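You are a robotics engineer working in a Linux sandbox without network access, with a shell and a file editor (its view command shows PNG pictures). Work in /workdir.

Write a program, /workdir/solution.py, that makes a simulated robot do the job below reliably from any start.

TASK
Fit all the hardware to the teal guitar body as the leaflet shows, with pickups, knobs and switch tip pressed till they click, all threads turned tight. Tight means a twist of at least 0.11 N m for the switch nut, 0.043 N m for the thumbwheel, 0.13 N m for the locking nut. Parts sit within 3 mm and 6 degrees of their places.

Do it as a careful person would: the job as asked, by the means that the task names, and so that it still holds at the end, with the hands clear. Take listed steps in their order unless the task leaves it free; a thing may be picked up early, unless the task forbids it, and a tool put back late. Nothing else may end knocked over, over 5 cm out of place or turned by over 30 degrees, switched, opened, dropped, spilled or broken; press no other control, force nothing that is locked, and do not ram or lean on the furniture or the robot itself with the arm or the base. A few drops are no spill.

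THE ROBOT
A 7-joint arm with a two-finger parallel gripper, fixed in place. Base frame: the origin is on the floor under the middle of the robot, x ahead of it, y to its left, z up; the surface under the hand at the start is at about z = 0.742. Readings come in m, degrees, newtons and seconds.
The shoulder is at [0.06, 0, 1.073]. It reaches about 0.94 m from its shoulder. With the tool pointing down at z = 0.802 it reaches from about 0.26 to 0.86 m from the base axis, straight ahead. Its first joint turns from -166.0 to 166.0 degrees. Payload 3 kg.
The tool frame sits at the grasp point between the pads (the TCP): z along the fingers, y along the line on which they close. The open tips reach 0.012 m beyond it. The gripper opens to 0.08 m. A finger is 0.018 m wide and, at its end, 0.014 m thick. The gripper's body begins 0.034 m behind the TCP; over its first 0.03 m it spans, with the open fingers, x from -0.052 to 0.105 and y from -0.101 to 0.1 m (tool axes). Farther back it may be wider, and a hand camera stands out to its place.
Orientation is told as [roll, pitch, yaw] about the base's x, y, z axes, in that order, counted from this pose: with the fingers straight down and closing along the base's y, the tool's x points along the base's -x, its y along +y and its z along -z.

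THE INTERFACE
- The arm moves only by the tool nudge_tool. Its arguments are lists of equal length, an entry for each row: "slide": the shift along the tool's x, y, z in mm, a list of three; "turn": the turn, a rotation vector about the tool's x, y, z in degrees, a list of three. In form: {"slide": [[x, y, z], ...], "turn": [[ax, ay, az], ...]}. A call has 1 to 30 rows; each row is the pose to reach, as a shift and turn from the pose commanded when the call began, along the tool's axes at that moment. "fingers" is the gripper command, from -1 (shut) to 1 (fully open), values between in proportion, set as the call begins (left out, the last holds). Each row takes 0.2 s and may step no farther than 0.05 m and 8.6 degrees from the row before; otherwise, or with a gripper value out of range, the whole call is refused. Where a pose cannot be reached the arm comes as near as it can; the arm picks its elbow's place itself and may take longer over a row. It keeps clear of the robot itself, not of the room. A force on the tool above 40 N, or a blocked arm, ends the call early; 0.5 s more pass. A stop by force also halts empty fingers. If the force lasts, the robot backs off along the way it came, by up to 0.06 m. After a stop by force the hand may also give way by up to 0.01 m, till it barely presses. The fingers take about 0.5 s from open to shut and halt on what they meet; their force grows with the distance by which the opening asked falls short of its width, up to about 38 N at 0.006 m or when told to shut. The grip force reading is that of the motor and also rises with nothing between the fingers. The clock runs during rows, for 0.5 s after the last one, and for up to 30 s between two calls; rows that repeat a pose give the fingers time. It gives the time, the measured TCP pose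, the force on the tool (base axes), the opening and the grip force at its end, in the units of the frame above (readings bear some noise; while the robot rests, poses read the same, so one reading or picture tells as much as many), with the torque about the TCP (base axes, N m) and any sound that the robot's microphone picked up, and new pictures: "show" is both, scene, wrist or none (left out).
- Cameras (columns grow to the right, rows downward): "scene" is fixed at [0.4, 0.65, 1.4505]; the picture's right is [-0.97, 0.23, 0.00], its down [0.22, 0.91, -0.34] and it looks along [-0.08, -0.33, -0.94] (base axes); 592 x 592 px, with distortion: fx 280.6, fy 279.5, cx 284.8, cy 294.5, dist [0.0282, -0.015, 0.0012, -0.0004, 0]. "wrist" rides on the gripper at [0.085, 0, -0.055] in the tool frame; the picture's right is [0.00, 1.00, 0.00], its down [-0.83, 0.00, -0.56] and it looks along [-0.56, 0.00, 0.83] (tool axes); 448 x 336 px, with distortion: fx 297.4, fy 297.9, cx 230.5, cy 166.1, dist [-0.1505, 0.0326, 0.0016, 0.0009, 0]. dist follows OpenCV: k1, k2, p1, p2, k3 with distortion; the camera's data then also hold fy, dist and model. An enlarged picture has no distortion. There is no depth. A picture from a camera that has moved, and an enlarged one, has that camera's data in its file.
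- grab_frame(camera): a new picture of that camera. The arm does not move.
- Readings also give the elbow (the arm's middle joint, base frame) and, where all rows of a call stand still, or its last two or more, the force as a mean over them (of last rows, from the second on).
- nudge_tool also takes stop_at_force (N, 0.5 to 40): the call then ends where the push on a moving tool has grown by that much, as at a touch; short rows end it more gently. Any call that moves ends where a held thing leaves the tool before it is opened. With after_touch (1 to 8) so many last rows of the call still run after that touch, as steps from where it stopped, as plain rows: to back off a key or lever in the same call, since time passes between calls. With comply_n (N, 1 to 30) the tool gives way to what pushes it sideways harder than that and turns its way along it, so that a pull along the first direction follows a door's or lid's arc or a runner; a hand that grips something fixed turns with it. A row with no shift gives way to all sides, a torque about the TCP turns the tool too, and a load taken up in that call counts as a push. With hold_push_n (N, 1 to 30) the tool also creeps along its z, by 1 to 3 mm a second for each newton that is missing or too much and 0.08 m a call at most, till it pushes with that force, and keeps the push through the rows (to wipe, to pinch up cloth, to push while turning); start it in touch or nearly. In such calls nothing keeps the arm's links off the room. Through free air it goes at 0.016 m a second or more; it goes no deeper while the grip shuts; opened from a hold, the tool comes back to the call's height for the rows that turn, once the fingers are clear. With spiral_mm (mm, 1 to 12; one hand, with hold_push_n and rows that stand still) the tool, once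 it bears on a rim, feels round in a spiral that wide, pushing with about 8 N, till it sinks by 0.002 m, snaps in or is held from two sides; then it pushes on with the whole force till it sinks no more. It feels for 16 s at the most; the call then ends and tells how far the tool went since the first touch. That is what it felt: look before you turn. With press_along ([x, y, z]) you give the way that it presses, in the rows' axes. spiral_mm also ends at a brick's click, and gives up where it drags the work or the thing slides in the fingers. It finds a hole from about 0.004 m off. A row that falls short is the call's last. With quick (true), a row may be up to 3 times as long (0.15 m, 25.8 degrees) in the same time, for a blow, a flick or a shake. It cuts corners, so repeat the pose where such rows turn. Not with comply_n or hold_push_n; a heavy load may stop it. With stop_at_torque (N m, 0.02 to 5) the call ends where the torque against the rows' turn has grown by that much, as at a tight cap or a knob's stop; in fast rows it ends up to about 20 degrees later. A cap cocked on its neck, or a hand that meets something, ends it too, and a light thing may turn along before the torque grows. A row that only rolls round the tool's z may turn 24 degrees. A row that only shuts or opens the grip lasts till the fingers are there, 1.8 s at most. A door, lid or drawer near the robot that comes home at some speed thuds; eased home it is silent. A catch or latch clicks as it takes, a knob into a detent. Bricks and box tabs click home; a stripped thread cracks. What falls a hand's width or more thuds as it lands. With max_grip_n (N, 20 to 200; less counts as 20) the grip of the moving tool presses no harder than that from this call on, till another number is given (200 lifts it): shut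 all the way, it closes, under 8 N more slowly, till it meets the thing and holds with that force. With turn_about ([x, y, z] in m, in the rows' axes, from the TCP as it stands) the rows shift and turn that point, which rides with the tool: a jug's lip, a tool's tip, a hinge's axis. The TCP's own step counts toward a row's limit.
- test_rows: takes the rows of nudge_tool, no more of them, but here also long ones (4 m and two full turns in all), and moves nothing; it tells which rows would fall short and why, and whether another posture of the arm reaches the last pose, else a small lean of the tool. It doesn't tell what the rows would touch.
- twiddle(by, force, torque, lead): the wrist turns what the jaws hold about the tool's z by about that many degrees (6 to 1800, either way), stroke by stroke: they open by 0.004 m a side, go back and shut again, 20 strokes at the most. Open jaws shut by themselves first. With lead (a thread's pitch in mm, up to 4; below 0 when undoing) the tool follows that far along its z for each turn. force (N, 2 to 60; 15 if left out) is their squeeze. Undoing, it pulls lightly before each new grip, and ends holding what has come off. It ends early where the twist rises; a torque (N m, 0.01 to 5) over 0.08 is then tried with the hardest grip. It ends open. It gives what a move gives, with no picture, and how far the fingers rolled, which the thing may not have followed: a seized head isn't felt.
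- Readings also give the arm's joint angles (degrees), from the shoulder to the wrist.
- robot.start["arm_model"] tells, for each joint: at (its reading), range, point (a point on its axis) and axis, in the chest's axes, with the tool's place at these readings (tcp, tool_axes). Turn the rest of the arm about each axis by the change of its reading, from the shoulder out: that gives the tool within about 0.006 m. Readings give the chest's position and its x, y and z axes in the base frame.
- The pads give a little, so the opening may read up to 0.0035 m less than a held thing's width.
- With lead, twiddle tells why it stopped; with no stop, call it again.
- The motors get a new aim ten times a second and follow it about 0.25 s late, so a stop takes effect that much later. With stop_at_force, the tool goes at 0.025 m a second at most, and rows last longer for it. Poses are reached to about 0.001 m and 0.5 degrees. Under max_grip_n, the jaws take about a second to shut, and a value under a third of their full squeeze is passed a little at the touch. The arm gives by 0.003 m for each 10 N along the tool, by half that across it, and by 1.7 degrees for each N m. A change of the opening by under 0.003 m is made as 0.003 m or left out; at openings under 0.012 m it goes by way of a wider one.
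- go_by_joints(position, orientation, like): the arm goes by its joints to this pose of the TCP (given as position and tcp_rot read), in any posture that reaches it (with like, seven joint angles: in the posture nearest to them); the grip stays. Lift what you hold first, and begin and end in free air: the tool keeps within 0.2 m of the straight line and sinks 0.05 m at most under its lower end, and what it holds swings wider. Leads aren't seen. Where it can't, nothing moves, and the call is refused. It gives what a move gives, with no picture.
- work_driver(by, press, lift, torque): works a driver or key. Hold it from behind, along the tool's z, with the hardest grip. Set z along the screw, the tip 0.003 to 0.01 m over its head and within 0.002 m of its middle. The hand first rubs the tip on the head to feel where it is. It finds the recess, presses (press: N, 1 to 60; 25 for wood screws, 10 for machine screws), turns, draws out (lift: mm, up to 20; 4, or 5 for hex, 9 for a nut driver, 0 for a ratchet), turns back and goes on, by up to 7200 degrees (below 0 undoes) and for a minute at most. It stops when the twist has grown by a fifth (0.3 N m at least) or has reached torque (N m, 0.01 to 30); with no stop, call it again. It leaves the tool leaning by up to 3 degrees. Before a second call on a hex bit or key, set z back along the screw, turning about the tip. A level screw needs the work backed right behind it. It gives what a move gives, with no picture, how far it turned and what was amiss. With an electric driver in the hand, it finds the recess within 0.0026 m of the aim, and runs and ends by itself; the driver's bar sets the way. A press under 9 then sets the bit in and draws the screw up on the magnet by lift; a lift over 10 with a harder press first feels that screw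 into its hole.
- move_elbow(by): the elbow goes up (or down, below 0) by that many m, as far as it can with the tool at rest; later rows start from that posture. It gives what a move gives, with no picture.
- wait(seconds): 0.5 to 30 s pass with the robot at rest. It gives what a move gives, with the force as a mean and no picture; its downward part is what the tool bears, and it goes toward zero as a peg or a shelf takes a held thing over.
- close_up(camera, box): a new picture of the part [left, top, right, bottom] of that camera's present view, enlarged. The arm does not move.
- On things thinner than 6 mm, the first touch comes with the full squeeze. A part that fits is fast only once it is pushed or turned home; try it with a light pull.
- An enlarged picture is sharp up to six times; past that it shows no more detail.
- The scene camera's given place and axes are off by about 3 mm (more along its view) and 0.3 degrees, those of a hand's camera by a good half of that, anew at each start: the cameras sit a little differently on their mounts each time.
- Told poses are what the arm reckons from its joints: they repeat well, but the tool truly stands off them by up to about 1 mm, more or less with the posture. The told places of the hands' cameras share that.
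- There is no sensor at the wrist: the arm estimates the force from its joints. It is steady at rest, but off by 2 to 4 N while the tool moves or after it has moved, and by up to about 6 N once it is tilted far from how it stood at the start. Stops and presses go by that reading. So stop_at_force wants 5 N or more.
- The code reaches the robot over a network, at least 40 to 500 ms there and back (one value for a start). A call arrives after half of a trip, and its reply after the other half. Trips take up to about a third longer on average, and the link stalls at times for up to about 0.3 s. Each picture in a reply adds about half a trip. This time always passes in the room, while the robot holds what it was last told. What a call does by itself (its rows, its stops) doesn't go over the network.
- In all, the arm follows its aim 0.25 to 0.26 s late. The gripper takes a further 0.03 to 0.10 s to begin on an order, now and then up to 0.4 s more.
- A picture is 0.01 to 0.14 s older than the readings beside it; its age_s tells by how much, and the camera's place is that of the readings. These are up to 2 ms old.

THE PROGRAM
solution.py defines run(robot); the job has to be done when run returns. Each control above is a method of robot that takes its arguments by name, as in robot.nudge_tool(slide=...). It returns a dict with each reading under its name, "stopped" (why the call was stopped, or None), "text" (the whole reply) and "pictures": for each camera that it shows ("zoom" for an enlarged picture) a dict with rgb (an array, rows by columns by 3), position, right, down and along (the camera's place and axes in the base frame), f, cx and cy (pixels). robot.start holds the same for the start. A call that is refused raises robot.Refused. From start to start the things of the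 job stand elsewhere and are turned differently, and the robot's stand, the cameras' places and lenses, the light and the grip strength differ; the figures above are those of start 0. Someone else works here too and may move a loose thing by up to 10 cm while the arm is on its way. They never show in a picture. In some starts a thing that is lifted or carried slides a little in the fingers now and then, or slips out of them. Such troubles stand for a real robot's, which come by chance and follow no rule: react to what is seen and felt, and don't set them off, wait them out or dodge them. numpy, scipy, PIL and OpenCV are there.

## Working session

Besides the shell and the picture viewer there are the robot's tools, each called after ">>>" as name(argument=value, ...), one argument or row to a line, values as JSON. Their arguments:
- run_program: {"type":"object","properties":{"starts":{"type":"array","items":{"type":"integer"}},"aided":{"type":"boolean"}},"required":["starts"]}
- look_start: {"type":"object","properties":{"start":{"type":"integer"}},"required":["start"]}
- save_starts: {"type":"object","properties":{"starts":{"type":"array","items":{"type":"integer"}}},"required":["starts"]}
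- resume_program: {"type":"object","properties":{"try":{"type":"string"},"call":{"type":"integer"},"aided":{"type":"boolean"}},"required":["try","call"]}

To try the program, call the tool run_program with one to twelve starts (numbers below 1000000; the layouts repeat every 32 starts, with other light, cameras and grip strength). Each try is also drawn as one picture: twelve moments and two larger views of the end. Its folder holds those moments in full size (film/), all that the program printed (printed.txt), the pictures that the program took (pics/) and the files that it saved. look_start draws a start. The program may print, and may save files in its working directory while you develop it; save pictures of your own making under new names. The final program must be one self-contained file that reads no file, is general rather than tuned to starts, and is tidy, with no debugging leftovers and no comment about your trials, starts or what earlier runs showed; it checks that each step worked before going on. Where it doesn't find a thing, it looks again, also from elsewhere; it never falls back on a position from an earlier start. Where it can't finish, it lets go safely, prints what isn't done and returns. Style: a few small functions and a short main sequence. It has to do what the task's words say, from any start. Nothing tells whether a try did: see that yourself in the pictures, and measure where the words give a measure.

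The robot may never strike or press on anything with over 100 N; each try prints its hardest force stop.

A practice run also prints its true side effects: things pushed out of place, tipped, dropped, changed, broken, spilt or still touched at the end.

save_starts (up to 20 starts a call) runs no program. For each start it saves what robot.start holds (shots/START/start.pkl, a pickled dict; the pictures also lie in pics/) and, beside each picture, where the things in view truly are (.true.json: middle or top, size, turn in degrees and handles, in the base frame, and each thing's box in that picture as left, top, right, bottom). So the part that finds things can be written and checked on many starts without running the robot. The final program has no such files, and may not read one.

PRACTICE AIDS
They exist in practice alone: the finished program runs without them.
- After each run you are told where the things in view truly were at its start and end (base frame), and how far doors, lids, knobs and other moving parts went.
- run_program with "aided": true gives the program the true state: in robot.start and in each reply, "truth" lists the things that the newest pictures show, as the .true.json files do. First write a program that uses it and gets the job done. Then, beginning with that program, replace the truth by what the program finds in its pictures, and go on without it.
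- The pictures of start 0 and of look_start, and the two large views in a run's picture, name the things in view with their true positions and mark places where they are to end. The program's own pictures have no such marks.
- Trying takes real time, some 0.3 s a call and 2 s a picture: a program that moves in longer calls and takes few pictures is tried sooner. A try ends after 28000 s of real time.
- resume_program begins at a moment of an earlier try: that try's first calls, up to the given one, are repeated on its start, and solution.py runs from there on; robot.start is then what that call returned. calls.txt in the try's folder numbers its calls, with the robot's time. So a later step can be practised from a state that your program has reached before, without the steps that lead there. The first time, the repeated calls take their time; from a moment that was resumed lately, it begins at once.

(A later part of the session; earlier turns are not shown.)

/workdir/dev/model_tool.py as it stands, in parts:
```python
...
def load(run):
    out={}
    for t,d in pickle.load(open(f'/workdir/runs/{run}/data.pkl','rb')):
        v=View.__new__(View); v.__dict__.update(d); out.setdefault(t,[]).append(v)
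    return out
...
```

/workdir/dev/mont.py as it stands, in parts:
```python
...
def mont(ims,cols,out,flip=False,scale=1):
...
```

```bash
cd /workdir/dev; cat g_geo.py g_view.py g_shape.py g_arm0.py
```

```text
import cv2
import numpy as np
from scipy import ndimage
from scipy.spatial.transform import Rotation

X, Y, Z = np.eye(3)
DOWN = np.diag([-1.0, 1.0, -1.0])


def unit(v):
    v = np.asarray(v, float)
    return v / np.maximum(np.linalg.norm(v, axis=-1, keepdims=True), 1e-9)


def turn(vector):
    """Rotation matrix of a rotation vector in degrees."""
    return Rotation.from_rotvec(vector, degrees=True).as_matrix()


def turn_vector(matrix):
    return Rotation.from_matrix(matrix).as_rotvec(degrees=True)


def swing(a, b):
    """Rotation vector of the shortest turn from direction a to direction b."""
    axis = np.cross(a, b)
    return unit(axis) * np.degrees(np.arctan2(np.linalg.norm(axis), np.dot(a, b)))


def angle(a, b):
    return np.degrees(np.arccos(np.clip(np.dot(unit(a), unit(b)), -1, 1)))


def heading(v):
    return np.degrees(np.arctan2(v[1], v[0]))


def pose(position=(0, 0, 0), rotation=np.eye(3)):
    out = np.eye(4)
    out[:3, :3], out[:3, 3] = rotation, position
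    return out


def inverse(frame):
    return pose(-frame[:3, :3].T @ frame[:3, 3], frame[:3, :3].T)


def apply(frame, points):
    return np.asarray(points, float) @ frame[:3, :3].T + frame[:3, 3]


def shifted(frame, by):
    return pose(frame[:3, 3] + by, frame[:3, :3])


class View:
    """An undistorted picture with the pose of its camera."""

    def __init__(self, picture, frame):
        self.rgb, self.frame = picture["rgb"], frame
        self.f, self.centre = picture["f"], np.array([picture["cx"], picture["cy"]])
        self.size = np.array(self.rgb.shape[1::-1])

    def project(self, points):
        local = (points - self.frame[:3, 3]) @ self.frame[:3, :3]
        depth = np.maximum(local[..., 2], 1.0)
        return self.centre + self.f * local[..., :2] / depth[..., None], depth

    def shows(self, pixels, border=2):
        return ((pixels >= border) & (pixels <= self.size - 1 - border)).all(-1)


def lookup(image, pixels):
    """Bilinear samples of an image at an array of pixel positions."""
    flat = pixels.reshape(-1, 2).astype(np.float32)
    padded = np.resize(flat, (len(flat) // 1024 + 1, 1024, 2))
    values = cv2.remap(image, padded, None, cv2.INTER_LINEAR, borderMode=cv2.BORDER_REPLICATE)
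    return values.reshape((-1,) + image.shape[2:])[:len(flat)].reshape(pixels.shape[:-1] + image.shape[2:])


def contour(core, radius, step):
    """Points and outward normals round a rectangle (half sizes: core) whose corners are rounded."""
    arcs = max(2, int(np.ceil(radius * np.pi / 2 / step)))
    spots, normals = [], []
    for quarter, corner in enumerate(np.array([(1, 1), (-1, 1), (-1, -1), (1, -1)]) * core):
        for a in (quarter + (np.arange(arcs) + 0.5) / arcs) * np.pi / 2:
            spots.append(corner)
            normals.append((np.cos(a), np.sin(a)))
        normal = np.round([np.cos((quarter + 1) * np.pi / 2), np.sin((quarter + 1) * np.pi / 2)])
        side = np.array([-normal[1], normal[0]]) * 2 * core
        count = int(np.ceil(np.abs(side).sum() / step))
        for share in (np.arange(count) + 0.5) / max(count, 1):
            spots.append(corner + side * share)
            normals.append(normal)
    return np.pad(spots, ((0, 0), (0, 1))), np.pad(normals, ((0, 0), (0, 1)))


class Shape:
    """Convex blocks with marks on them. An edge point has a place, a direction and two face normals."""

    def __init__(self, step):
        self.step, self.blocks = step, []
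        self.edges, self.smooth = np.zeros((0, 4, 3)), np.zeros(0, bool)

    def add(self, frame, places, along, first, second, smooth=False):
        rows = np.stack(np.broadcast_arrays(places, along, first, second), 1) @ frame[:3, :3].T
        rows[:, 0] += frame[:3, 3]
        self.edges = np.r_[self.edges, rows]
        self.smooth = np.r_[self.smooth, np.full(len(rows), smooth)]
        return self

    def block(self, profile, core=(0, 0), frame=np.eye(4)):
        """A body whose section is a rounded rectangle; profile lists (corner radius, height) upwards."""
        profile, core = np.array(profile, float), np.array(core, float)
        faces = np.r_[[(0, -1)], unit(np.diff(profile, axis=0)[:, ::-1] * (1, -1)), [(0, 1)]]
        for (radius, height), below, above in zip(profile, faces, faces[1:]):
            spots, out = contour(core, radius, self.step)
            self.add(frame, spots + out * radius + Z * height, np.cross(Z, out),
                     out * below[0] + Z * below[1], out * above[0] + Z * above[1])
        widest = profile[:, 0].max()
        low, high = profile[profile[:, 0] == widest, 1][[0, -1]]
        for a in (np.arange(48) + 0.5) * 7.5:
            count = int((high - low) / self.step + 0.5)
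            out, before, after = (turn(Z * (a + d)) @ X for d in (0, -3.75, 3.75))
            heights = low + (high - low) * (np.arange(count) + 0.5) / max(count, 1)
            self.add(frame, np.sign(out) * np.r_[core, 0] + out * widest + heights[:, None] * Z, Z, before, after, True)
        self.blocks.append((inverse(frame), core, widest, profile[0, 1], profile[-1, 1]))
        return self

    def mark(self, radius, at, facing=Z, core=(0, 0)):
        """An outline on a flat face: a hole's rim, a cap, a screw."""
        spots, out = contour(np.array(core, float), radius, self.step)
        lean = turn(swing(Z, facing)) if facing[2] > -1 else DOWN
        return self.add(pose(at, lean), spots + out * radius, np.cross(Z, out), Z, Z)

    def line(self, start, end, first, second):
        start, end = np.array(start, float), np.array(end, float)
        count = int(np.ceil(np.linalg.norm(end - start) / self.step))
        places = start + (end - start) * (np.arange(count)[:, None] + 0.5) / count
        return self.add(np.eye(4), places, unit(end - start), first, second)

    def distance(self, points):
        """Signed distance of points from the blocks."""
        nearest = np.full(points.shape[:-1], np.inf)
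        for back, core, radius, low, high in self.blocks:
            local = apply(back, points)
            beyond = np.abs(local[..., :2]) - core
            side = np.linalg.norm(np.maximum(beyond, 0), axis=-1) + np.minimum(beyond.max(-1), 0) - radius
            end = np.abs(local[..., 2] - (low + high) / 2) - (high - low) / 2
            gap = np.hypot(np.maximum(side, 0), np.maximum(end, 0)) + np.minimum(np.maximum(side, end), 0)
            nearest = np.minimum(nearest, gap)
        return nearest

    def facing(self, eyes):
        """Which edge points show from each of these eyes, if nothing is in the way."""
        first, second = (eyes @ self.edges[:, k].T > (self.edges[:, k] * self.edges[:, 0]).sum(1) for k in (2, 3))
        return np.where(self.smooth, first ^ second, first | second)


def rod(diameter, low, high, top=0.0, bottom=0.0):
    """Profile of a cylinder with chamfers."""
    radius = diameter / 2
    corners = [(radius - bottom, low), (radius, low + bottom), (radius, high - top), (radius - top, high)]
    return list(dict.fromkeys(corners))


SHOULDER = np.array([60.0, 0.0, 1073.0])
LENS = pose((85, 0, -55), np.array([[0, 1, 0], [-0.8273, 0, -0.5618], [-0.5618, 0, 0.8273]]).T)


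def upright(yaw):
    return turn(Z * yaw) @ DOWN


def posture(tool):
    """Position, lean and unwrapped yaw of a tool pose: paths are straight in these."""
    lean = swing(-Z, tool[:3, 2])
    yaw, azimuth = heading(-(turn(-lean) @ tool[:3, 0])), heading(tool[:3, 3] - SHOULDER)
    return np.r_[tool[:3, 3], lean, azimuth + (yaw - azimuth + 135) % 360 - 135]


class Arm:
    def __init__(self, robot):
        self.robot, self.mount = robot, LENS
        self.optics = robot.start["pictures"]["wrist"]
        self.note(robot.start)

    def note(self, reply):
        self.reply = reply
        rotation = Rotation.from_euler("xyz", reply["tcp_rot"], degrees=True).as_matrix() @ DOWN
        self.tool = pose(np.array(reply["position"]) * 1000, rotation)
        self.width = reply["grip_width"] * 1000
        self.force = np.array(reply.get("mean force", reply["ft_force"]))
        return reply

    def rows(self, path, **options):
        steps = [inverse(self.tool) @ p for p in path]
        return self.note(self.robot.nudge_tool(slide=[s[:3, 3].tolist() for s in steps],
                                               turn=[turn_vector(s[:3, :3]).tolist() for s in steps], **options))

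    def move(self, goal, pace=40.0, rest=2, **options):
        while True:
            start, end = posture(self.tool), posture(goal)
            span = end - start
            count = int(max(np.linalg.norm(span[:3]) / pace, (np.linalg.norm(span[3:6]) + abs(span[6])) / 8)) + 1
            path = [pose(q[:3], turn(q[3:6]) @ upright(q[6])) for q in np.linspace(start, end, count + 1)[1:]]
            reply = self.rows((path + path[-1:] * rest)[:30], **options)
            if reply["stopped"] or count <= 30:
                return reply

    def grip(self, width, **options):
        return self.rows([self.tool] * 3, fingers=float(np.clip(width / 40 - 1, -1, 1)), **options)

    def pixels(self, points):
        """Where points lie in the plain wrist picture."""
        local = apply(inverse(self.tool @ self.mount), points)
        ray = local[:, :2] / np.maximum(local[:, 2:], 1)
        r2 = np.minimum((ray ** 2).sum(1, keepdims=True), 1.5)
        lens = self.optics
        return (lens["cx"], lens["cy"]) + lens["f"] * ray * (1 + lens["dist"][0] * r2 + lens["dist"][1] * r2 ** 2)

    def zoom(self, box):
        picture = self.robot.close_up(camera="wrist", box=[float(b) for b in box])["pictures"]["zoom"]
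        view = View(picture, self.tool @ self.mount)
        view.tool, view.width, view.told = self.tool, self.width, np.c_[picture['right'],picture['down'],picture['along'],picture['position']*1000]
        return view

    def shoot(self, points):
        spots, size = self.pixels(points), np.array(self.optics["rgb"].shape[1::-1])
        low = np.clip(spots.min(0), 0, size - 40)
        return self.zoom(np.r_[low, np.clip(spots.max(0), low + 40, size)])


def aim(target, distance, yaw, slant, mount=LENS, drop=0.0):
    """Tool pose whose camera sees the target from a distance, looking slant degrees off the vertical."""
    ray = turn(Z * yaw) @ turn(-Y * slant) @ -Z
    rotation = turn(Z * yaw) @ turn(Y * (angle(mount[:3, 2], Z) + drop - slant)) @ DOWN
    return pose(target - ray * distance - rotation @ mount[:3, 3], rotation)


def ball(centre, radius):
    return centre + radius * np.r_[np.eye(3), -np.eye(3)]
```

```bash
cd /workdir/dev; cat model_tool.py mont.py gather3.py; cat m3.py
```

```text
import sys,pickle; sys.path.insert(0,'/workdir/dev')
for m in ('g_geo','g_view','g_shape','g_arm0'): exec(open(f'/workdir/dev/{m}.py').read())
from mont import mont
from scipy.optimize import least_squares
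np.set_printoptions(precision=2,suppress=True,linewidth=200)
def load(run):
    out={}
    for t,d in pickle.load(open(f'/workdir/runs/{run}/data.pkl','rb')):
        v=View.__new__(View); v.__dict__.update(d); out.setdefault(t,[]).append(v)
    return out
def grads(v,s):
    c=v.__dict__.setdefault('_g',{})
    if s not in c:
        L=cv2.GaussianBlur(np.log(v.rgb.astype('f4')+25),(0,0),s)
        c[s]=(cv2.Sobel(L,-1,1,0)/8*s*2.5,cv2.Sobel(L,-1,0,1)/8*s*2.5)
    return c[s]
def visible(sh,T,v):
    eye=apply(inverse(T),v.frame[:3,3]); i=np.nonzero(sh.facing(eye[None])[0])[0]
    P=sh.edges[i,0]
    if sh.blocks:
        d=sh.distance(P[:,None]+unit(eye-P)[:,None]*np.array([1,2,3.5,5,8,12,17,24])[:,None]); i=i[d.min(1)>-0.35]
    return i[v.shows(v.project(apply(T,sh.edges[i,0]))[0],4)]
def match(sh,T,v,tol):
    i=visible(sh,T,v)
    if len(i)==0: return i,np.zeros((0,2)),np.zeros((0,2)),np.zeros(0)
    P=apply(T,sh.edges[i,0]); uv,z=v.project(P); t=unit(v.project(P+sh.edges[i,1]@T[:3,:3].T*.1)[0]-uv); n=t[:,::-1]*(1,-1)
    px=tol*v.f/z.mean(); s=1.0 if px<6 else 2.0
    gx,gy=grads(v,s); off=np.arange(-int(2.5*px)-2,int(2.5*px)+3)
    q=uv[:,None]+n[:,None]*off[:,None]; a,b=lookup(gx,q),lookup(gy,q)
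    g=np.linalg.norm(a*n[:,None,:1]+b*n[:,None,1:],axis=-1); h=np.linalg.norm(a*t[:,None,:1]+b*t[:,None,1:],axis=-1)
    l,c,r=g[:,:-2],g[:,1:-1],g[:,2:]; pk=(c>l)&(c>=r); d=off[1:-1]+0.5*(l-r)/np.minimum(l-2*c+r,-1e-9)*pk
    st=np.maximum(c-1.5*h[:,1:-1]-0.03,0); w=pk*st/(st+0.1)*np.exp(-d**2/2/px**2)
    k=w.argmax(1); ar=np.arange(len(i))
    return i,uv+n*d[ar,k][:,None],n,w[ar,k]
def draw(sh,T,v,img=None,col=(0,0,255)):
    I=v.rgb[...,::-1].copy() if img is None else img
    for p in v.project(apply(T,sh.edges[visible(sh,T,v),0]))[0]: cv2.circle(I,(int(p[0]*8+.5),int(p[1]*8+.5)),7,col,-1,cv2.LINE_AA,3)
    return I
def dpose(x): return pose(x[:3],turn(x[3:6]))
def fine_tool(v):
    R=Rotation.from_matrix(v.told[:,:3]@LENS[:3,:3].T).as_matrix(); return pose(v.tool[:3,3],R)
def solve(build,dims,T,views,tols,free=(),dof=(0,1,2),viewshift=0.0):
    """fit pose (dof of part frame), chosen dims and small per-view shifts"""
    dims=dict(dims); sv=np.zeros((len(views),3))
    for tol in tols:
        sh=build(**dims); M=[match(sh,shifted(T,s),v,tol) for v,s in zip(views,sv)]
        D=[]
        for k in free:
            s2=build(**{**dims,k:dims[k]+1e-4}); D.append((s2.edges[:,0]-sh.edges[:,0])/1e-4 if len(s2.edges)==len(sh.edges) else (sh.edges[:,0]-build(**{**dims,k:dims[k]-1e-4}).edges[:,0])/1e-4)
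        nd,nf=len(dof),len(free)
        def res(x):
            d=np.zeros(6); d[list(dof)]=x[:nd]; E=sh.edges[:,0]+sum(a*b for a,b in zip(x[nd:nd+nf],D)); out=[x[nd:nd+nf]*tol*0.3]
            s=x[nd+nf:].reshape(-1,3) if viewshift else np.zeros_like(sv)
            if viewshift: out.append((s+sv).ravel()/viewshift*0.3)
            for v,(i,q,n,w),a,b in zip(views,M,sv,s):
                uv,z=v.project(apply(T@dpose(d),E[i])+a+b); out.append(((uv-q)*n).sum(1)*z/v.f*np.sqrt(w))
            return np.concatenate(out)
        r=least_squares(res,np.zeros(nd+nf+(sv.size if viewshift else 0)),method='lm'); x=r.x
        d=np.zeros(6); d[list(dof)]=x[:nd]; T=T@dpose(d)
        for k,a in zip(free,x[nd:nd+nf]): dims[k]+=a
        if viewshift: sv+=x[nd+nf:].reshape(-1,3)
    return T,dims,sv,np.mean(np.concatenate([m[3] for m in M]))
def triangulate(views,pts):
    A=np.zeros((3,3)); b=np.zeros(3)
    for v,p in zip(views,pts):
        d=unit(v.frame[:3,:3]@np.r_[(np.array(p)-v.centre)/v.f,1]); M=np.eye(3)-np.outer(d,d); A+=M; b+=M@v.frame[:3,3]
    return np.linalg.solve(A,b)
def onplane(v,p,z):
    d=v.frame[:3,:3]@np.r_[(np.array(p)-v.centre)/v.f,1]; return v.frame[:3,3]+d*(z-v.frame[2,3])/d[2]
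import cv2,pickle,numpy as np
def im(run,n):
    p=pickle.load(open(f'runs/{run}/{n}.pkl','rb'))['pictures']
    return list(p.values())[-1]['rgb'][...,::-1]
def mont(ims,cols,out,flip=False,scale=1):
    h=max(i.shape[0] for i in ims); w=max(i.shape[1] for i in ims)
    rows=(len(ims)+cols-1)//cols
    M=np.zeros((rows*h,cols*w,3),np.uint8)
    for k,i in enumerate(ims):
        if flip: i=i[::-1,::-1]
        if i.ndim==2: i=np.dstack([i]*3)
        M[k//cols*h:k//cols*h+i.shape[0],k%cols*w:k%cols*w+i.shape[1]]=i
    if scale!=1: M=cv2.resize(M,None,fx=scale,fy=scale,interpolation=cv2.INTER_AREA if scale<1 else cv2.INTER_CUBIC)
    cv2.imwrite(out,M)
import pickle
def run(robot):
    a=Arm(robot); log=[]
    B=pose((360,444,740),turn(Z*-45))
    def keep(tag,v): log.append((tag,dict(v.__dict__)))
    P=apply(B,(68,-38,56)); rs=np.random.RandomState(1)
    a.move(pose(apply(B,(0,0,200)),upright(45)))
    a.move(aim(apply(B,(100,-70,45)),150,-45,10,drop=20))
    for w in (80,50,20):
        a.grip(w); a.grip(w)
        for s in (-1,1): keep(f'F{w}_{s}',a.shoot(apply(a.tool,ball(np.array([0,s*(w/2+7),-2]),19))))
    a.grip(80)
    for yaw in (-45,0,45,90,135):
        for k in range(5):
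            T=aim(P,(140,230,150,180,260)[k],yaw+rs.uniform(-10,10),(45,45,12,30,15)[k] if yaw>0 else (25,20,12,30,15)[k],drop=rs.uniform(-12,12))
            T=shifted(T,T[:3,1]*rs.uniform(-60,60)); a.move(T,rest=3)
            keep('post2',a.shoot(ball(P,19)))
            if k==3:
                for n,p in (('post1',(68,35,56)),('stud1',(116,39,60)),('stud2',(116,-43,60))): keep(n,a.shoot(ball(apply(B,p),22)))
    pickle.dump(log,open('data.pkl','wb'))
exec(open('/workdir/dev/m2.py').read().split("if __name__")[0])
pp=lambda: post(H=19.5,r=3.87,c=1.02,hc=2.9,D=9.03); ss=lambda: stud(H=28.5,r=6,c=1,hs=18.5,D=7)
SH={'post1':(pp,(68,35),10),'post2':(pp,(68,-39),10),'stud1':(ss,(116,39),22),'stud2':(ss,(116,-43),22)}
def one(n,v,T,first):
    b,xy,h=SH[n]; sh=b()
    if first:
        g=np.arange(-5,5.1,.33); G=np.stack(np.meshgrid(g,g),-1).reshape(-1,2)@v.frame[:3,:2].T
        i=visible(sh,T,v)[::2]; P=apply(T,sh.edges[i,0]); uv,z=v.project(P); t=unit(v.project(P+sh.edges[i,1]@T[:3,:3].T*.1)[0]-uv); nn=t[:,::-1]*(1,-1)
        gx,gy=grads(v,3.0); q=v.project(P[None]+G[:,None])[0]
        a=np.linalg.norm(lookup(gx,q)*nn[:,:1]+lookup(gy,q)*nn[:,1:],axis=-1); T=shifted(T,G[(a/(a+.15)).mean(1).argmax()])
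    for tol in (.4,.25,.15,.1,.1):
        i,q,nn,w=match(sh,T,v,tol); uv,z=v.project(apply(T,sh.edges[i,0]))
        d=np.linalg.lstsq(nn*np.sqrt(w)[:,None],((q-uv)*nn).sum(1)*np.sqrt(w),rcond=None)[0]
        T=shifted(T,v.frame[:3,:2]@d*z.mean()/v.f)
    return v.project(apply(T,(0,0,h)))[0],w.mean()
M={}
for s in (0,32,64,96):
    L=load(f'010_start{s}'); x=np.r_[np.zeros(6),np.ravel([apply(B,(*SH[n][1],46)) for n in SH])]
    def setm(x):
        for vs in L.values():
            for v in vs: v.frame=fine_tool(v)@dpose(x)@LENS
    for it in range(3):
        setm(x)
        obs=[(k,v,*one(n,v,pose(x[6+3*k:9+3*k],B[:3,:3]),it<2)) for k,n in enumerate(SH) for v in L[n]]
        def res(x):
            setm(x); o=[]
            for k,v,p,w in obs:
                uv,z=v.project(x[6+3*k:9+3*k]+Z*list(SH.values())[k][2]); o.append((uv-p)*z/v.f)
            return np.concatenate(o)
        r=least_squares(res,x,loss='soft_l1',f_scale=0.15); x=r.x
    M[s]=dpose(x)@LENS
    print(s,'lens shift',M[s][:3,3]-LENS[:3,3],'rot',x[3:6],'rms',r.fun.std().round(3),np.median(abs(r.fun)).round(3),'score',np.mean([o[3] for o in obs]).round(2))
    P=apply(inverse(B),x[6:].reshape(-1,3)); print('   ',P.tolist().__repr__()[:0],P.ravel(),np.linalg.norm(P[0]-P[1]).round(2),np.linalg.norm(P[2]-P[3]).round(2))
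    print('   ',np.linalg.norm(r.fun.reshape(-1,2),axis=1)[5:30])
pickle.dump(M,open('dev/mounts.pkl','wb'))
ims=[]
for s in (0,64):
    L=load(f'010_start{s}'); ims+=[L[k][0].rgb[...,::-1] for k in ('F80_-1','F80_1','F50_-1','F20_1')]
mont(ims,4,'v/a.png')
```

View /workdir/v/a.png

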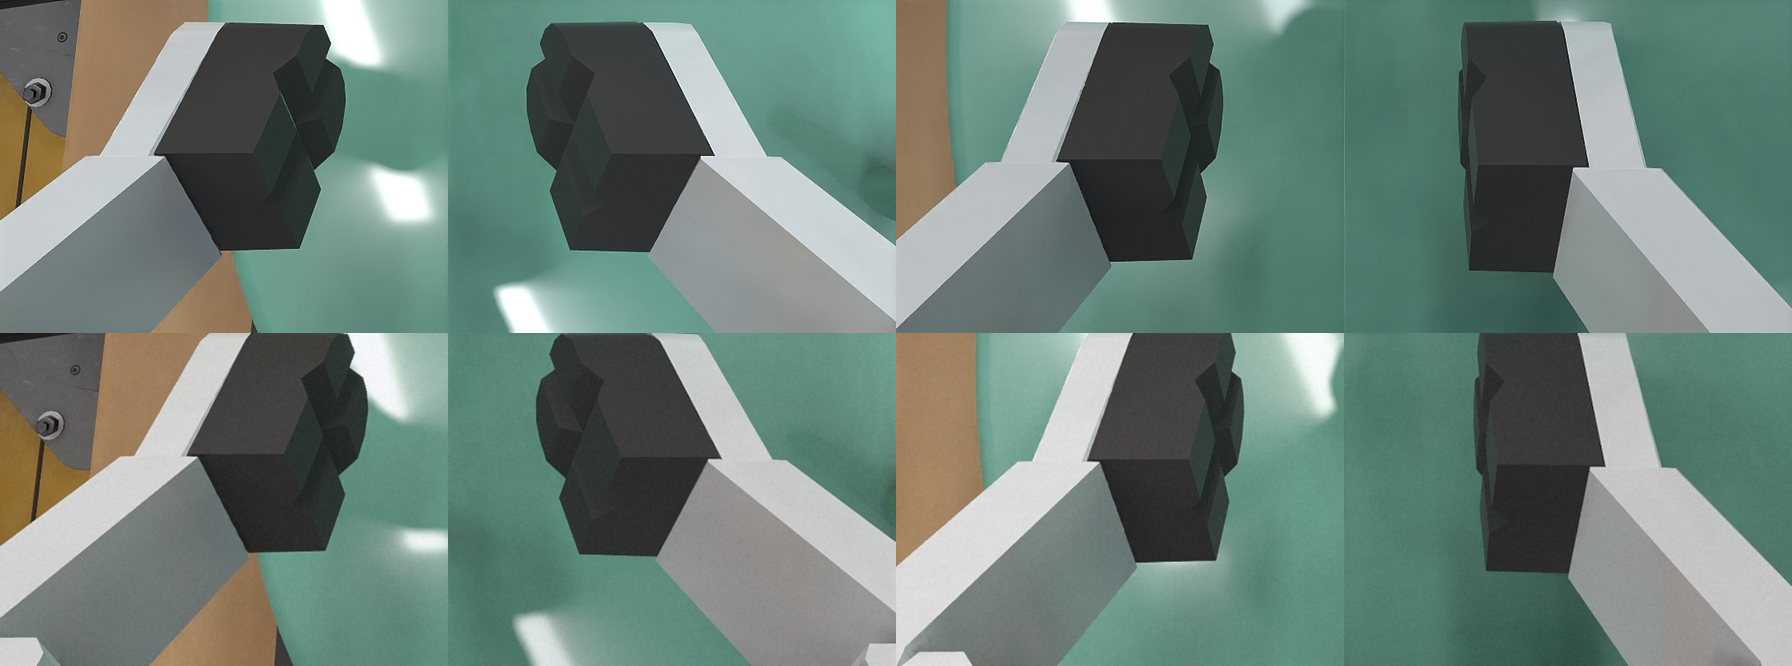

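View /workdir/start0/pics/000_scene.png

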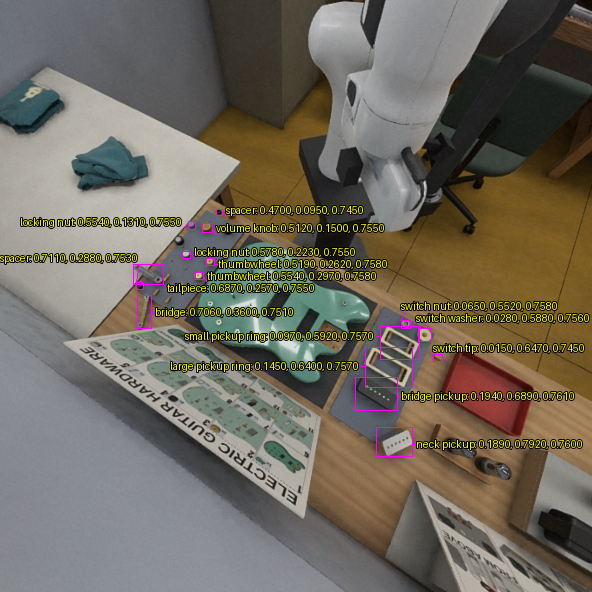

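```bash
cd /workdir/dev; cat gather1.py gather2.py m2.py; python3 -c "
import json
d=json.load(open('/workdir/shots/0/pics/000_scene.true.json'))
print(json.dumps(d)[:2500])"; ls /workdir/shots/0/pics
```

```text
import pickle
OUTLINE = np.array([(183,102),(166,123),(150,135),(125,144),(104,147),(62,140),(0,109),(-29,100),(-50,102),(-103,121),(-124,122),(-142,117),(-156,107),(-159,96),(-154,87),(-132,69),(-130,55),(-139,43),(-165,27),(-169,-30),(-155,-44),(-152,-54),(-162,-67),(-191,-84),(-192,-99),(-174,-117),(-149,-124),(-125,-124),(-62,-102),(-33,-100),(-9,-108),(31,-135),(59,-144),(103,-145),(143,-133),(162,-117),(176,-96),(195,-28),(199,7),(197,53)],float)
def rot(rpy): return Rotation.from_euler('xyz',rpy,degrees=True).as_matrix()@DOWN
def sample(c,P):
    d=P-c['position']*1000; zz=d@c['along']; x=d@c['right']/zz; y=d@c['down']/zz
    k=c.get('dist',[0,0]); r=x*x+y*y; s=1+k[0]*r+k[1]*r*r
    u=c['cx']+c['f']*x*s; v=c['cy']+c.get('fy',c['f'])*y*s; u[(zz<0)|(r>2.2)]=-9
    return cv2.remap(c['rgb'],u.astype('f4'),v.astype('f4'),cv2.INTER_LINEAR)
def find_body(c):
    g=np.arange(-1000,1000,5.); gx,gy=np.meshgrid(g,g)
    I=sample(c,np.dstack([gx,gy,np.full_like(gx,778)])); hsv=cv2.cvtColor(I,cv2.COLOR_RGB2HSV)
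    m=((hsv[...,0]>50)&(hsv[...,0]<93)&(hsv[...,1]>45)&(hsv[...,2]>50)).astype('f4')
    best=(-1,)
    for yaw in range(0,360,3):
        t=np.zeros((101,101),'u1'); cv2.fillPoly(t,[np.int32(np.round((OUTLINE@turn(Z*yaw)[:2,:2].T/5+50)*16))],1,shift=4)
        k=t/t.sum(); ring=cv2.dilate(t,np.ones((9,9)))-t; k=k-0.7*ring/ring.sum()
        s=cv2.filter2D(m,-1,k.astype('f4')); i=np.unravel_index(s.argmax(),s.shape)
        if s[i]>best[0]: best=(s[i],gx[i],gy[i],yaw)
    return best
class Arm:
    def __init__(s,robot):
        s.r=robot; s.last=robot.start
        s.T=pose(np.array(robot.start['position'])*1000,rot(robot.start['tcp_rot']))
    def split(s,T):
        t=swing(-Z,T[:3,2]); yaw=heading(-(turn(-t)@T[:3,:3])[:,0]); az=heading(T[:3,3]-(60,0,0))
        return np.r_[T[:3,3],t,az+(yaw-az+135)%360-135]
    def go(s,T,hold=2,**kw):
        a,b=s.split(s.T),s.split(T); d=b-a
        n=int(max(1,np.linalg.norm(d[:3])/45,(np.linalg.norm(d[3:6])+abs(d[6]))/8))+1
        path=[pose(q[:3],turn(q[3:6])@turn(Z*q[6])@DOWN) for q in np.linspace(a,b,n+1)[1:]]; path+=path[-1:]*hold
        for i in range(0,len(path),30):
            rel=[inverse(s.T)@p for p in path[i:i+30]]
            o=s.last=s.r.nudge_tool(slide=[r[:3,3].tolist() for r in rel],turn=[turn_vector(r[:3,:3]).tolist() for r in rel],**kw)
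            s.T=path[i:i+30][-1]
            if o['stopped']:
                print('STOP',o['stopped']); s.T=pose(np.array(o['position'])*1000,rot(o['tcp_rot'])); return o
        return o
def campose(target,dist,yaw,off,lift=8):
    R=turn(Z*yaw)@turn(Y*(34.17-off-lift))@DOWN
    al=turn(Z*yaw)@np.array([np.sin(np.radians(off)),0,-np.cos(np.radians(off))])
    return pose(np.array(target)-al*dist-R@np.array([85,0,-55.]),R)
def run(robot):
    a=Arm(robot); log=[]
    sc,x,y,yaw=find_body(robot.start['pictures']['scene']); B=pose((x,y,740),turn(Z*yaw)); print(sc,x,y,yaw)
    def zoom(tag,boxes):
        for b in boxes:
            z=robot.close_up(camera='wrist',box=list(b)); c=z['pictures']['zoom']
            log.append(dict(tag=tag,cam=c,read={k:a.last[k] for k in ('position','tcp_rot','grip_width','joint angles')},truth=z.get('truth')))
    Q=[(x,y,x+200,y+140) for y in (0,118) for x in (36,224)]
    a.go(shifted(a.T,Z*(1050-a.T[2,3])))
    for side,c in (('L',(-350,40,0)),('R',(310,40,0))):
        for k,(dy,off) in enumerate(((-45,28),(0,8),(45,28))):
            t=apply(B,c); az=heading(t-(60,0,0))
            a.go(campose(t,380,(az+yaw+90+(360 if az-yaw>200 else 0)*1-(360 if yaw-az>90 else 0))/2+dy,off,lift=-8)); zoom(f'{side}{k}',Q)
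        if side=='L':
            a.go(campose(apply(B,(0,0,45)),330,yaw+90,15,lift=-8)); zoom('B',Q)
            zoom('FO',[(40,236,140,336),(320,236,420,336)])
            a.go(a.T,hold=4,fingers=-0.5); zoom('FH',[(160,236,300,336)]); a.go(a.T,hold=4,fingers=1)
    pickle.dump(dict(B=B,log=log,start={k:v for k,v in robot.start.items() if k!='pictures'}),open('data.pkl','wb'))
    print([l['read']['joint angles'] for l in log[::4]])
import pickle
def run(robot):
    a=Arm(robot); log=[]
    B=pose((360,444,740),turn(Z*-45))
    def keep(tag,v): log.append((tag,dict(v.__dict__)))
    a.move(pose(apply(B,(0,0,200)),upright(45)))
    for w in (80,50,24):
        a.grip(w); a.grip(w)
        for s in (-1,1): keep(f'F{w}_{s}',a.shoot(apply(a.tool,ball(np.array([0,s*(w/2+8),-3]),17))))
    a.grip(80)
    feats={'post1':(69,36,55),'post2':(69,-38,55),'stud1':(120,41,60),'stud2':(120,-43,60),'pot1':(14,88,50),'pot2':(60,110,50),'pot3':(112,113,50),'pot4':(159,86,50),'switch':(-126,-90,58),'cav1':(-70,0,42),'cav2':(18,0,42)}
    def orbit(centre,height,yaws,items):
        for yaw in yaws:
            a.move(pose(centre+Z*height,upright(yaw)),rest=3)
            for n,p,r in items: keep(n,a.shoot(ball(p,r)))
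    F=lambda *ns:[(n,apply(B,feats[n]),48 if n[0]=='c' else 19) for n in ns]
    orbit(apply(B,(95,0,60)),90,(45,-45,135,215),F('post1','post2','stud1','stud2'))
    orbit(apply(B,(85,85,60)),100,(100,45,-10),F('pot1','pot2','pot3','pot4'))
    orbit(apply(B,(-26,0,60)),90,(-35,45,135,215),F('cav1','cav2'))
    orbit(apply(B,(-126,-90,60)),45,(225,135,45,-30),F('switch'))
    P=lambda *l:[(n,np.array(p,float),r) for n,p,r in l]
    orbit(np.array([47,570,758.]),70,(0,90,180),P(('washer',(28,588,756),20),('snut',(65,552,758),14)))
    orbit(np.array([25,630,758.]),100,(150,90,30),P(('tip',(15,647,745),13)))
    orbit(np.array([120,616,758.]),110,(20,80,140),P(('sring',(97,592,757),50),('lring',(145,640,757),58)))
    orbit(np.array([180,700,758.]),120,(140,90,30),P(('bpick',(194,689,761),50),('npick',(189,792,760),42)))
    a.move(shifted(a.tool,Z*60)); a.move(pose((550,260,930),upright(30)))
    orbit(np.array([555,250,758.]),80,(-50,30,110),P(('wheel',(554,297,758),14),('wheel2',(519,262,758),14),('nut',(578,223,755),15)))
    orbit(np.array([520,140,758.]),80,(100,20,-60),P(('vol',(512,150,755),19),('nut2',(554,131,755),15),('spacer2',(470,95,745),12)))
    orbit(np.array([690,300,758.]),80,(-50,20,100),P(('tail',(687,257,755),55),('bridge',(706,360,751),48),('spacer',(711,288,753),12)))
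    a.move(pose((450,300,900),upright(30)))
    T=a.tool
    for d in (0.2,0.2,0.2,0.5,0.5,-0.2,-0.2,-0.2,-0.5,-0.5,1,-1):
        t0=a.tool; a.rows([shifted(a.tool,(d,0,0))]*2); print(d,np.round(a.tool[:3,3]-t0[:3,3],2),np.round(turn_vector(a.tool[:3,:3]@T[:3,:3].T),2),a.force)
    for k in range(3):
        G=pose(np.array((450,300,860))+k*np.array([20,-30,10]),upright(30+40*k))
        for i in range(5):
            a.move(G,rest=1); print(k,np.round(a.tool[:3,3]-G[:3,3],2),np.round(turn_vector(a.tool[:3,:3]@G[:3,:3].T),2),a.force)
    pickle.dump(log,open('data.pkl','wb'))
exec(open('/workdir/dev/model_tool.py').read())
B=pose((360,444,740),turn(Z*-45))
S=0.5
def post(H=19,r=3.6,c=1.0,hc=2.5,D=9): return Shape(S).block(rod(r,hc,H,c)).block(rod(D,0,hc))
def stud(H=28,r=5.8,c=1,hs=18,D=6.8): return Shape(S).block(rod(r,hs,H,c)).block(rod(D,0,hs))
def pot(H=13,r=6,c=1,hn=2): 
    s=Shape(S).block(rod(r,hn,H,c)); return s
def switch(H=23,r=3.6,c=1,h1=15,d1=5.8,h2=7.5,d2=9.8,h3=5.5,d3=11.8): return Shape(S).block(rod(r,h1,H,c)).block(rod(d1,h2,h1)).block(rod(d2,h3,h2)).block(rod(d3,0,h3))
import inspect
defs=lambda f:{k:float(p.default) for k,p in inspect.signature(f).parameters.items()}
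F={'post1':(post,(68,35)),'post2':(post,(68,-39)),'stud1':(stud,(115,39)),'stud2':(stud,(115,-43)),'switch':(switch,(-128,-90)),
   'pot1':(pot,(14,87)),'pot2':(pot,(60,109)),'pot3':(pot,(112,112)),'pot4':(pot,(158,86))}
def blob(v,P,r):
    # top of a peg: strongest small round edge near the guess
    return None
def coarse(sh,T,views,R=6,st=0.5):
    g=np.arange(-R,R+.1,st); G=np.stack(np.meshgrid(g,g,np.arange(-3,3.1,1.)),-1).reshape(-1,3); sc=0
    for v in views:
        i=visible(sh,T,v)[::3]; P=apply(T,sh.edges[i,0]); uv,z=v.project(P); t=unit(v.project(P+sh.edges[i,1]@T[:3,:3].T*.1)[0]-uv); n=t[:,::-1]*(1,-1)
        gx,gy=grads(v,4.0); q=v.project(P[None]+G[:,None])[0]
        a=np.linalg.norm(lookup(gx,q)*n[:,:1]+lookup(gy,q)*n[:,1:],axis=-1); sc=sc+(a/(a+.15)).mean(1)
    return shifted(T,G[sc.argmax()])
if __name__=='__main__':
    L=load('009_start0')
    f=lambda x,y,c,r:(447-(x-448*c),332-(y-333*r))
    obs=[('post1',(0,2),[f(209,123,0,0),f(674,73,1,0)]),('post1',(0,2),[f(232,255,0,0),f(639,205,1,0)]),('stud1',(0,3),[f(1085,78,2,0),f(1618,58,3,0)]),('switch',(0,2),[f(1177,397,2,1),f(1557,401,3,1)])]
    def setm(x):
        for vs in L.values():
            for v in vs: v.frame=v.tool@LENS@dpose(x)
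    def res(x):
        setm(np.r_[x,0,0,0]); o=[x*0.3]
        for n,ks,pts in obs:
            vs=[L[n][k] for k in ks]; P=triangulate(vs,pts); o+=[v.project(P)[0]-p for v,p in zip(vs,pts)]
        return np.concatenate(o)
    r=least_squares(res,np.zeros(3)); print(r.x,LENS[:3,:3]@r.x,r.fun); setm(np.r_[r.x,0,0,0])
    ims=[]
    for n,(b,xy) in F.items():
        T=coarse(b(),B@pose((*xy,47)),L[n])
        T,d,sv,s=solve(b,defs(b),T,L[n],[.6,.5,.4,.3,.3,.2,.15,.1,.1],free=[k for k in defs(b) if k not in('hn',) and not(b is pot and k=='H')],viewshift=0.3)
        print(n,apply(inverse(B),T[:3,3]),{k:round(float(v),2) for k,v in d.items()},round(s,2),sv.round(2).tolist())
        ims.append(draw(b(**d),shifted(T,sv[0]),L[n][0])[::-1,::-1])
    mont(ims[::2]+ims[1:2],3,'v/a.png')
{"time_s": 0.0, "things": [{"name": "small pickup ring", "centre": [0.097, 0.592, 0.757], "size": [0.044, 0.084, 0.005], "yaw": 45.0, "tilt": 0, "foot_top_z": [0.755, 0.76], "box": [380, 326, 419, 359]}, {"name": "large pickup ring", "centre": [0.145, 0.64, 0.757], "size": [0.049, 0.101, 0.005], "yaw": 45.0, "tilt": 0, "foot_top_z": [0.755, 0.76], "box": [365, 347, 412, 387]}, {"name": "switch washer", "centre": [0.028, 0.588, 0.756], "size": [0.033, 0.033, 0.002], "yaw": -45.0, "tilt": 0, "foot_top_z": [0.755, 0.757], "box": [418, 328, 431, 341]}, {"name": "bridge", "centre": [0.706, 0.36, 0.751], "size": [0.013, 0.088, 0.013], "yaw": -19.0, "tilt": 6, "foot_top_z": [0.74, 0.762], "box": [137, 295, 151, 328]}, {"name": "tailpiece", "centre": [0.687, 0.257, 0.755], "size": [0.018, 0.102, 0.015], "yaw": -135.0, "tilt": 9, "foot_top_z": [0.74, 0.771], "box": [133, 264, 163, 284]}, {"name": "spacer", "centre": [0.47, 0.095, 0.745], "size": [0.015, 0.015, 0.01], "yaw": 143.0, "tilt": 0, "foot_top_z":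 [0.74, 0.75], "box": [216, 209, 222, 215]}, {"name": "spacer", "centre": [0.711, 0.288, 0.753], "size": [0.015, 0.015, 0.01], "yaw": 55.0, "tilt": 0, "foot_top_z": [0.748, 0.758], "box": [136, 282, 143, 289]}, {"name": "neck pickup", "centre": [0.189, 0.792, 0.76], "size": [0.03, 0.068, 0.026], "yaw": 95.0, "tilt": 14, "foot_top_z": [0.739, 0.78], "box": [376, 427, 412, 456]}, {"name": "bridge pickup", "centre": [0.194, 0.689, 0.761], "size": [0.035, 0.085, 0.026], "yaw": 45.0, "tilt": 0, "foot_top_z": [0.748, 0.774], "box": [355, 377, 397, 410]}, {"name": "switch nut", "centre": [0.065, 0.552, 0.758], "size": [0.019, 0.019, 0.007], "yaw": -45.0, "tilt": 0, "foot_top_z": [0.755, 0.762], "box": [401, 320, 410, 328]}, {"name": "switch tip", "centre": [0.015, 0.647, 0.745], "size": [0.01, 0.01, 0.017], "yaw": 134.0, "tilt": 90, "foot_top_z": [0.74, 0.75], "box": [433, 354, 442, 361]}, {"name": "thumbwheel", "centre": [0.554, 0.297, 0.758], "size": [0.019, 0.019, 0.006], "yaw": -45.0, "tilt": 0, "foot_top_z": [0.755, 0.761], "box": [195, 272, 203, 279]}, {"name": "locking nut", "centre": [0.578, 0.223, 0.755], "size": [0.018, 0.018, 0.014], "yaw": -2.0, "tilt": 0, "foot_top_z": [0.748, 0.762], "box": [182, 251, 190, 258]}, {"name": "thumbwheel", "centre": [0.519, 0.262, 0.758], "size": [0.019, 0.019, 0.006], "yaw": -45.0, "tilt": 0, "foot_top_z": [0.755, 0.761], "box": [206, 258, 214, 265]}, {"name": "locking nut", "centre": [0.554, 0.131, 0.755], "size": [0.018, 0.01
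000_scene.json
000_scene.png
000_scene.true.json
000_wrist.json
000_wrist.png
000_wrist.true.json
```

```bash
cd /workdir; cat > dev/t3.py <<'E'
exec(open('/workdir/dev/model_tool.py').read())
L=load('009_start0')
print({k:len(v) for k,v in L.items()})
ims=[L[k][i].rgb[...,::-1] for k,i in (('washer',0),('snut',0),('tip',0),('tip',2),('sring',0),('lring',1),('bpick',0),('npick',0),('wheel',0),('nut',0),('vol',0),('spacer',0),('tail',0),('tail',2),('bridge',0),('bridge',2))]
mont(ims,4,'v/a.png',flip=True)
E
python3 dev/t3.py
```

```text
{'F80_-1': 1, 'F80_1': 1, 'F50_-1': 1, 'F50_1': 1, 'F24_-1': 1, 'F24_1': 1, 'post1': 4, 'post2': 4, 'stud1': 4, 'stud2': 4, 'pot1': 3, 'pot2': 3, 'pot3': 3, 'pot4': 3, 'cav1': 4, 'cav2': 4, 'switch': 4, 'washer': 3, 'snut': 3, 'tip': 3, 'sring': 3, 'lring': 3, 'bpick': 3, 'npick': 3, 'wheel': 3, 'wheel2': 3, 'nut': 3, 'vol': 3, 'nut2': 3, 'spacer2': 3, 'tail': 3, 'bridge': 3, 'spacer': 3}
```

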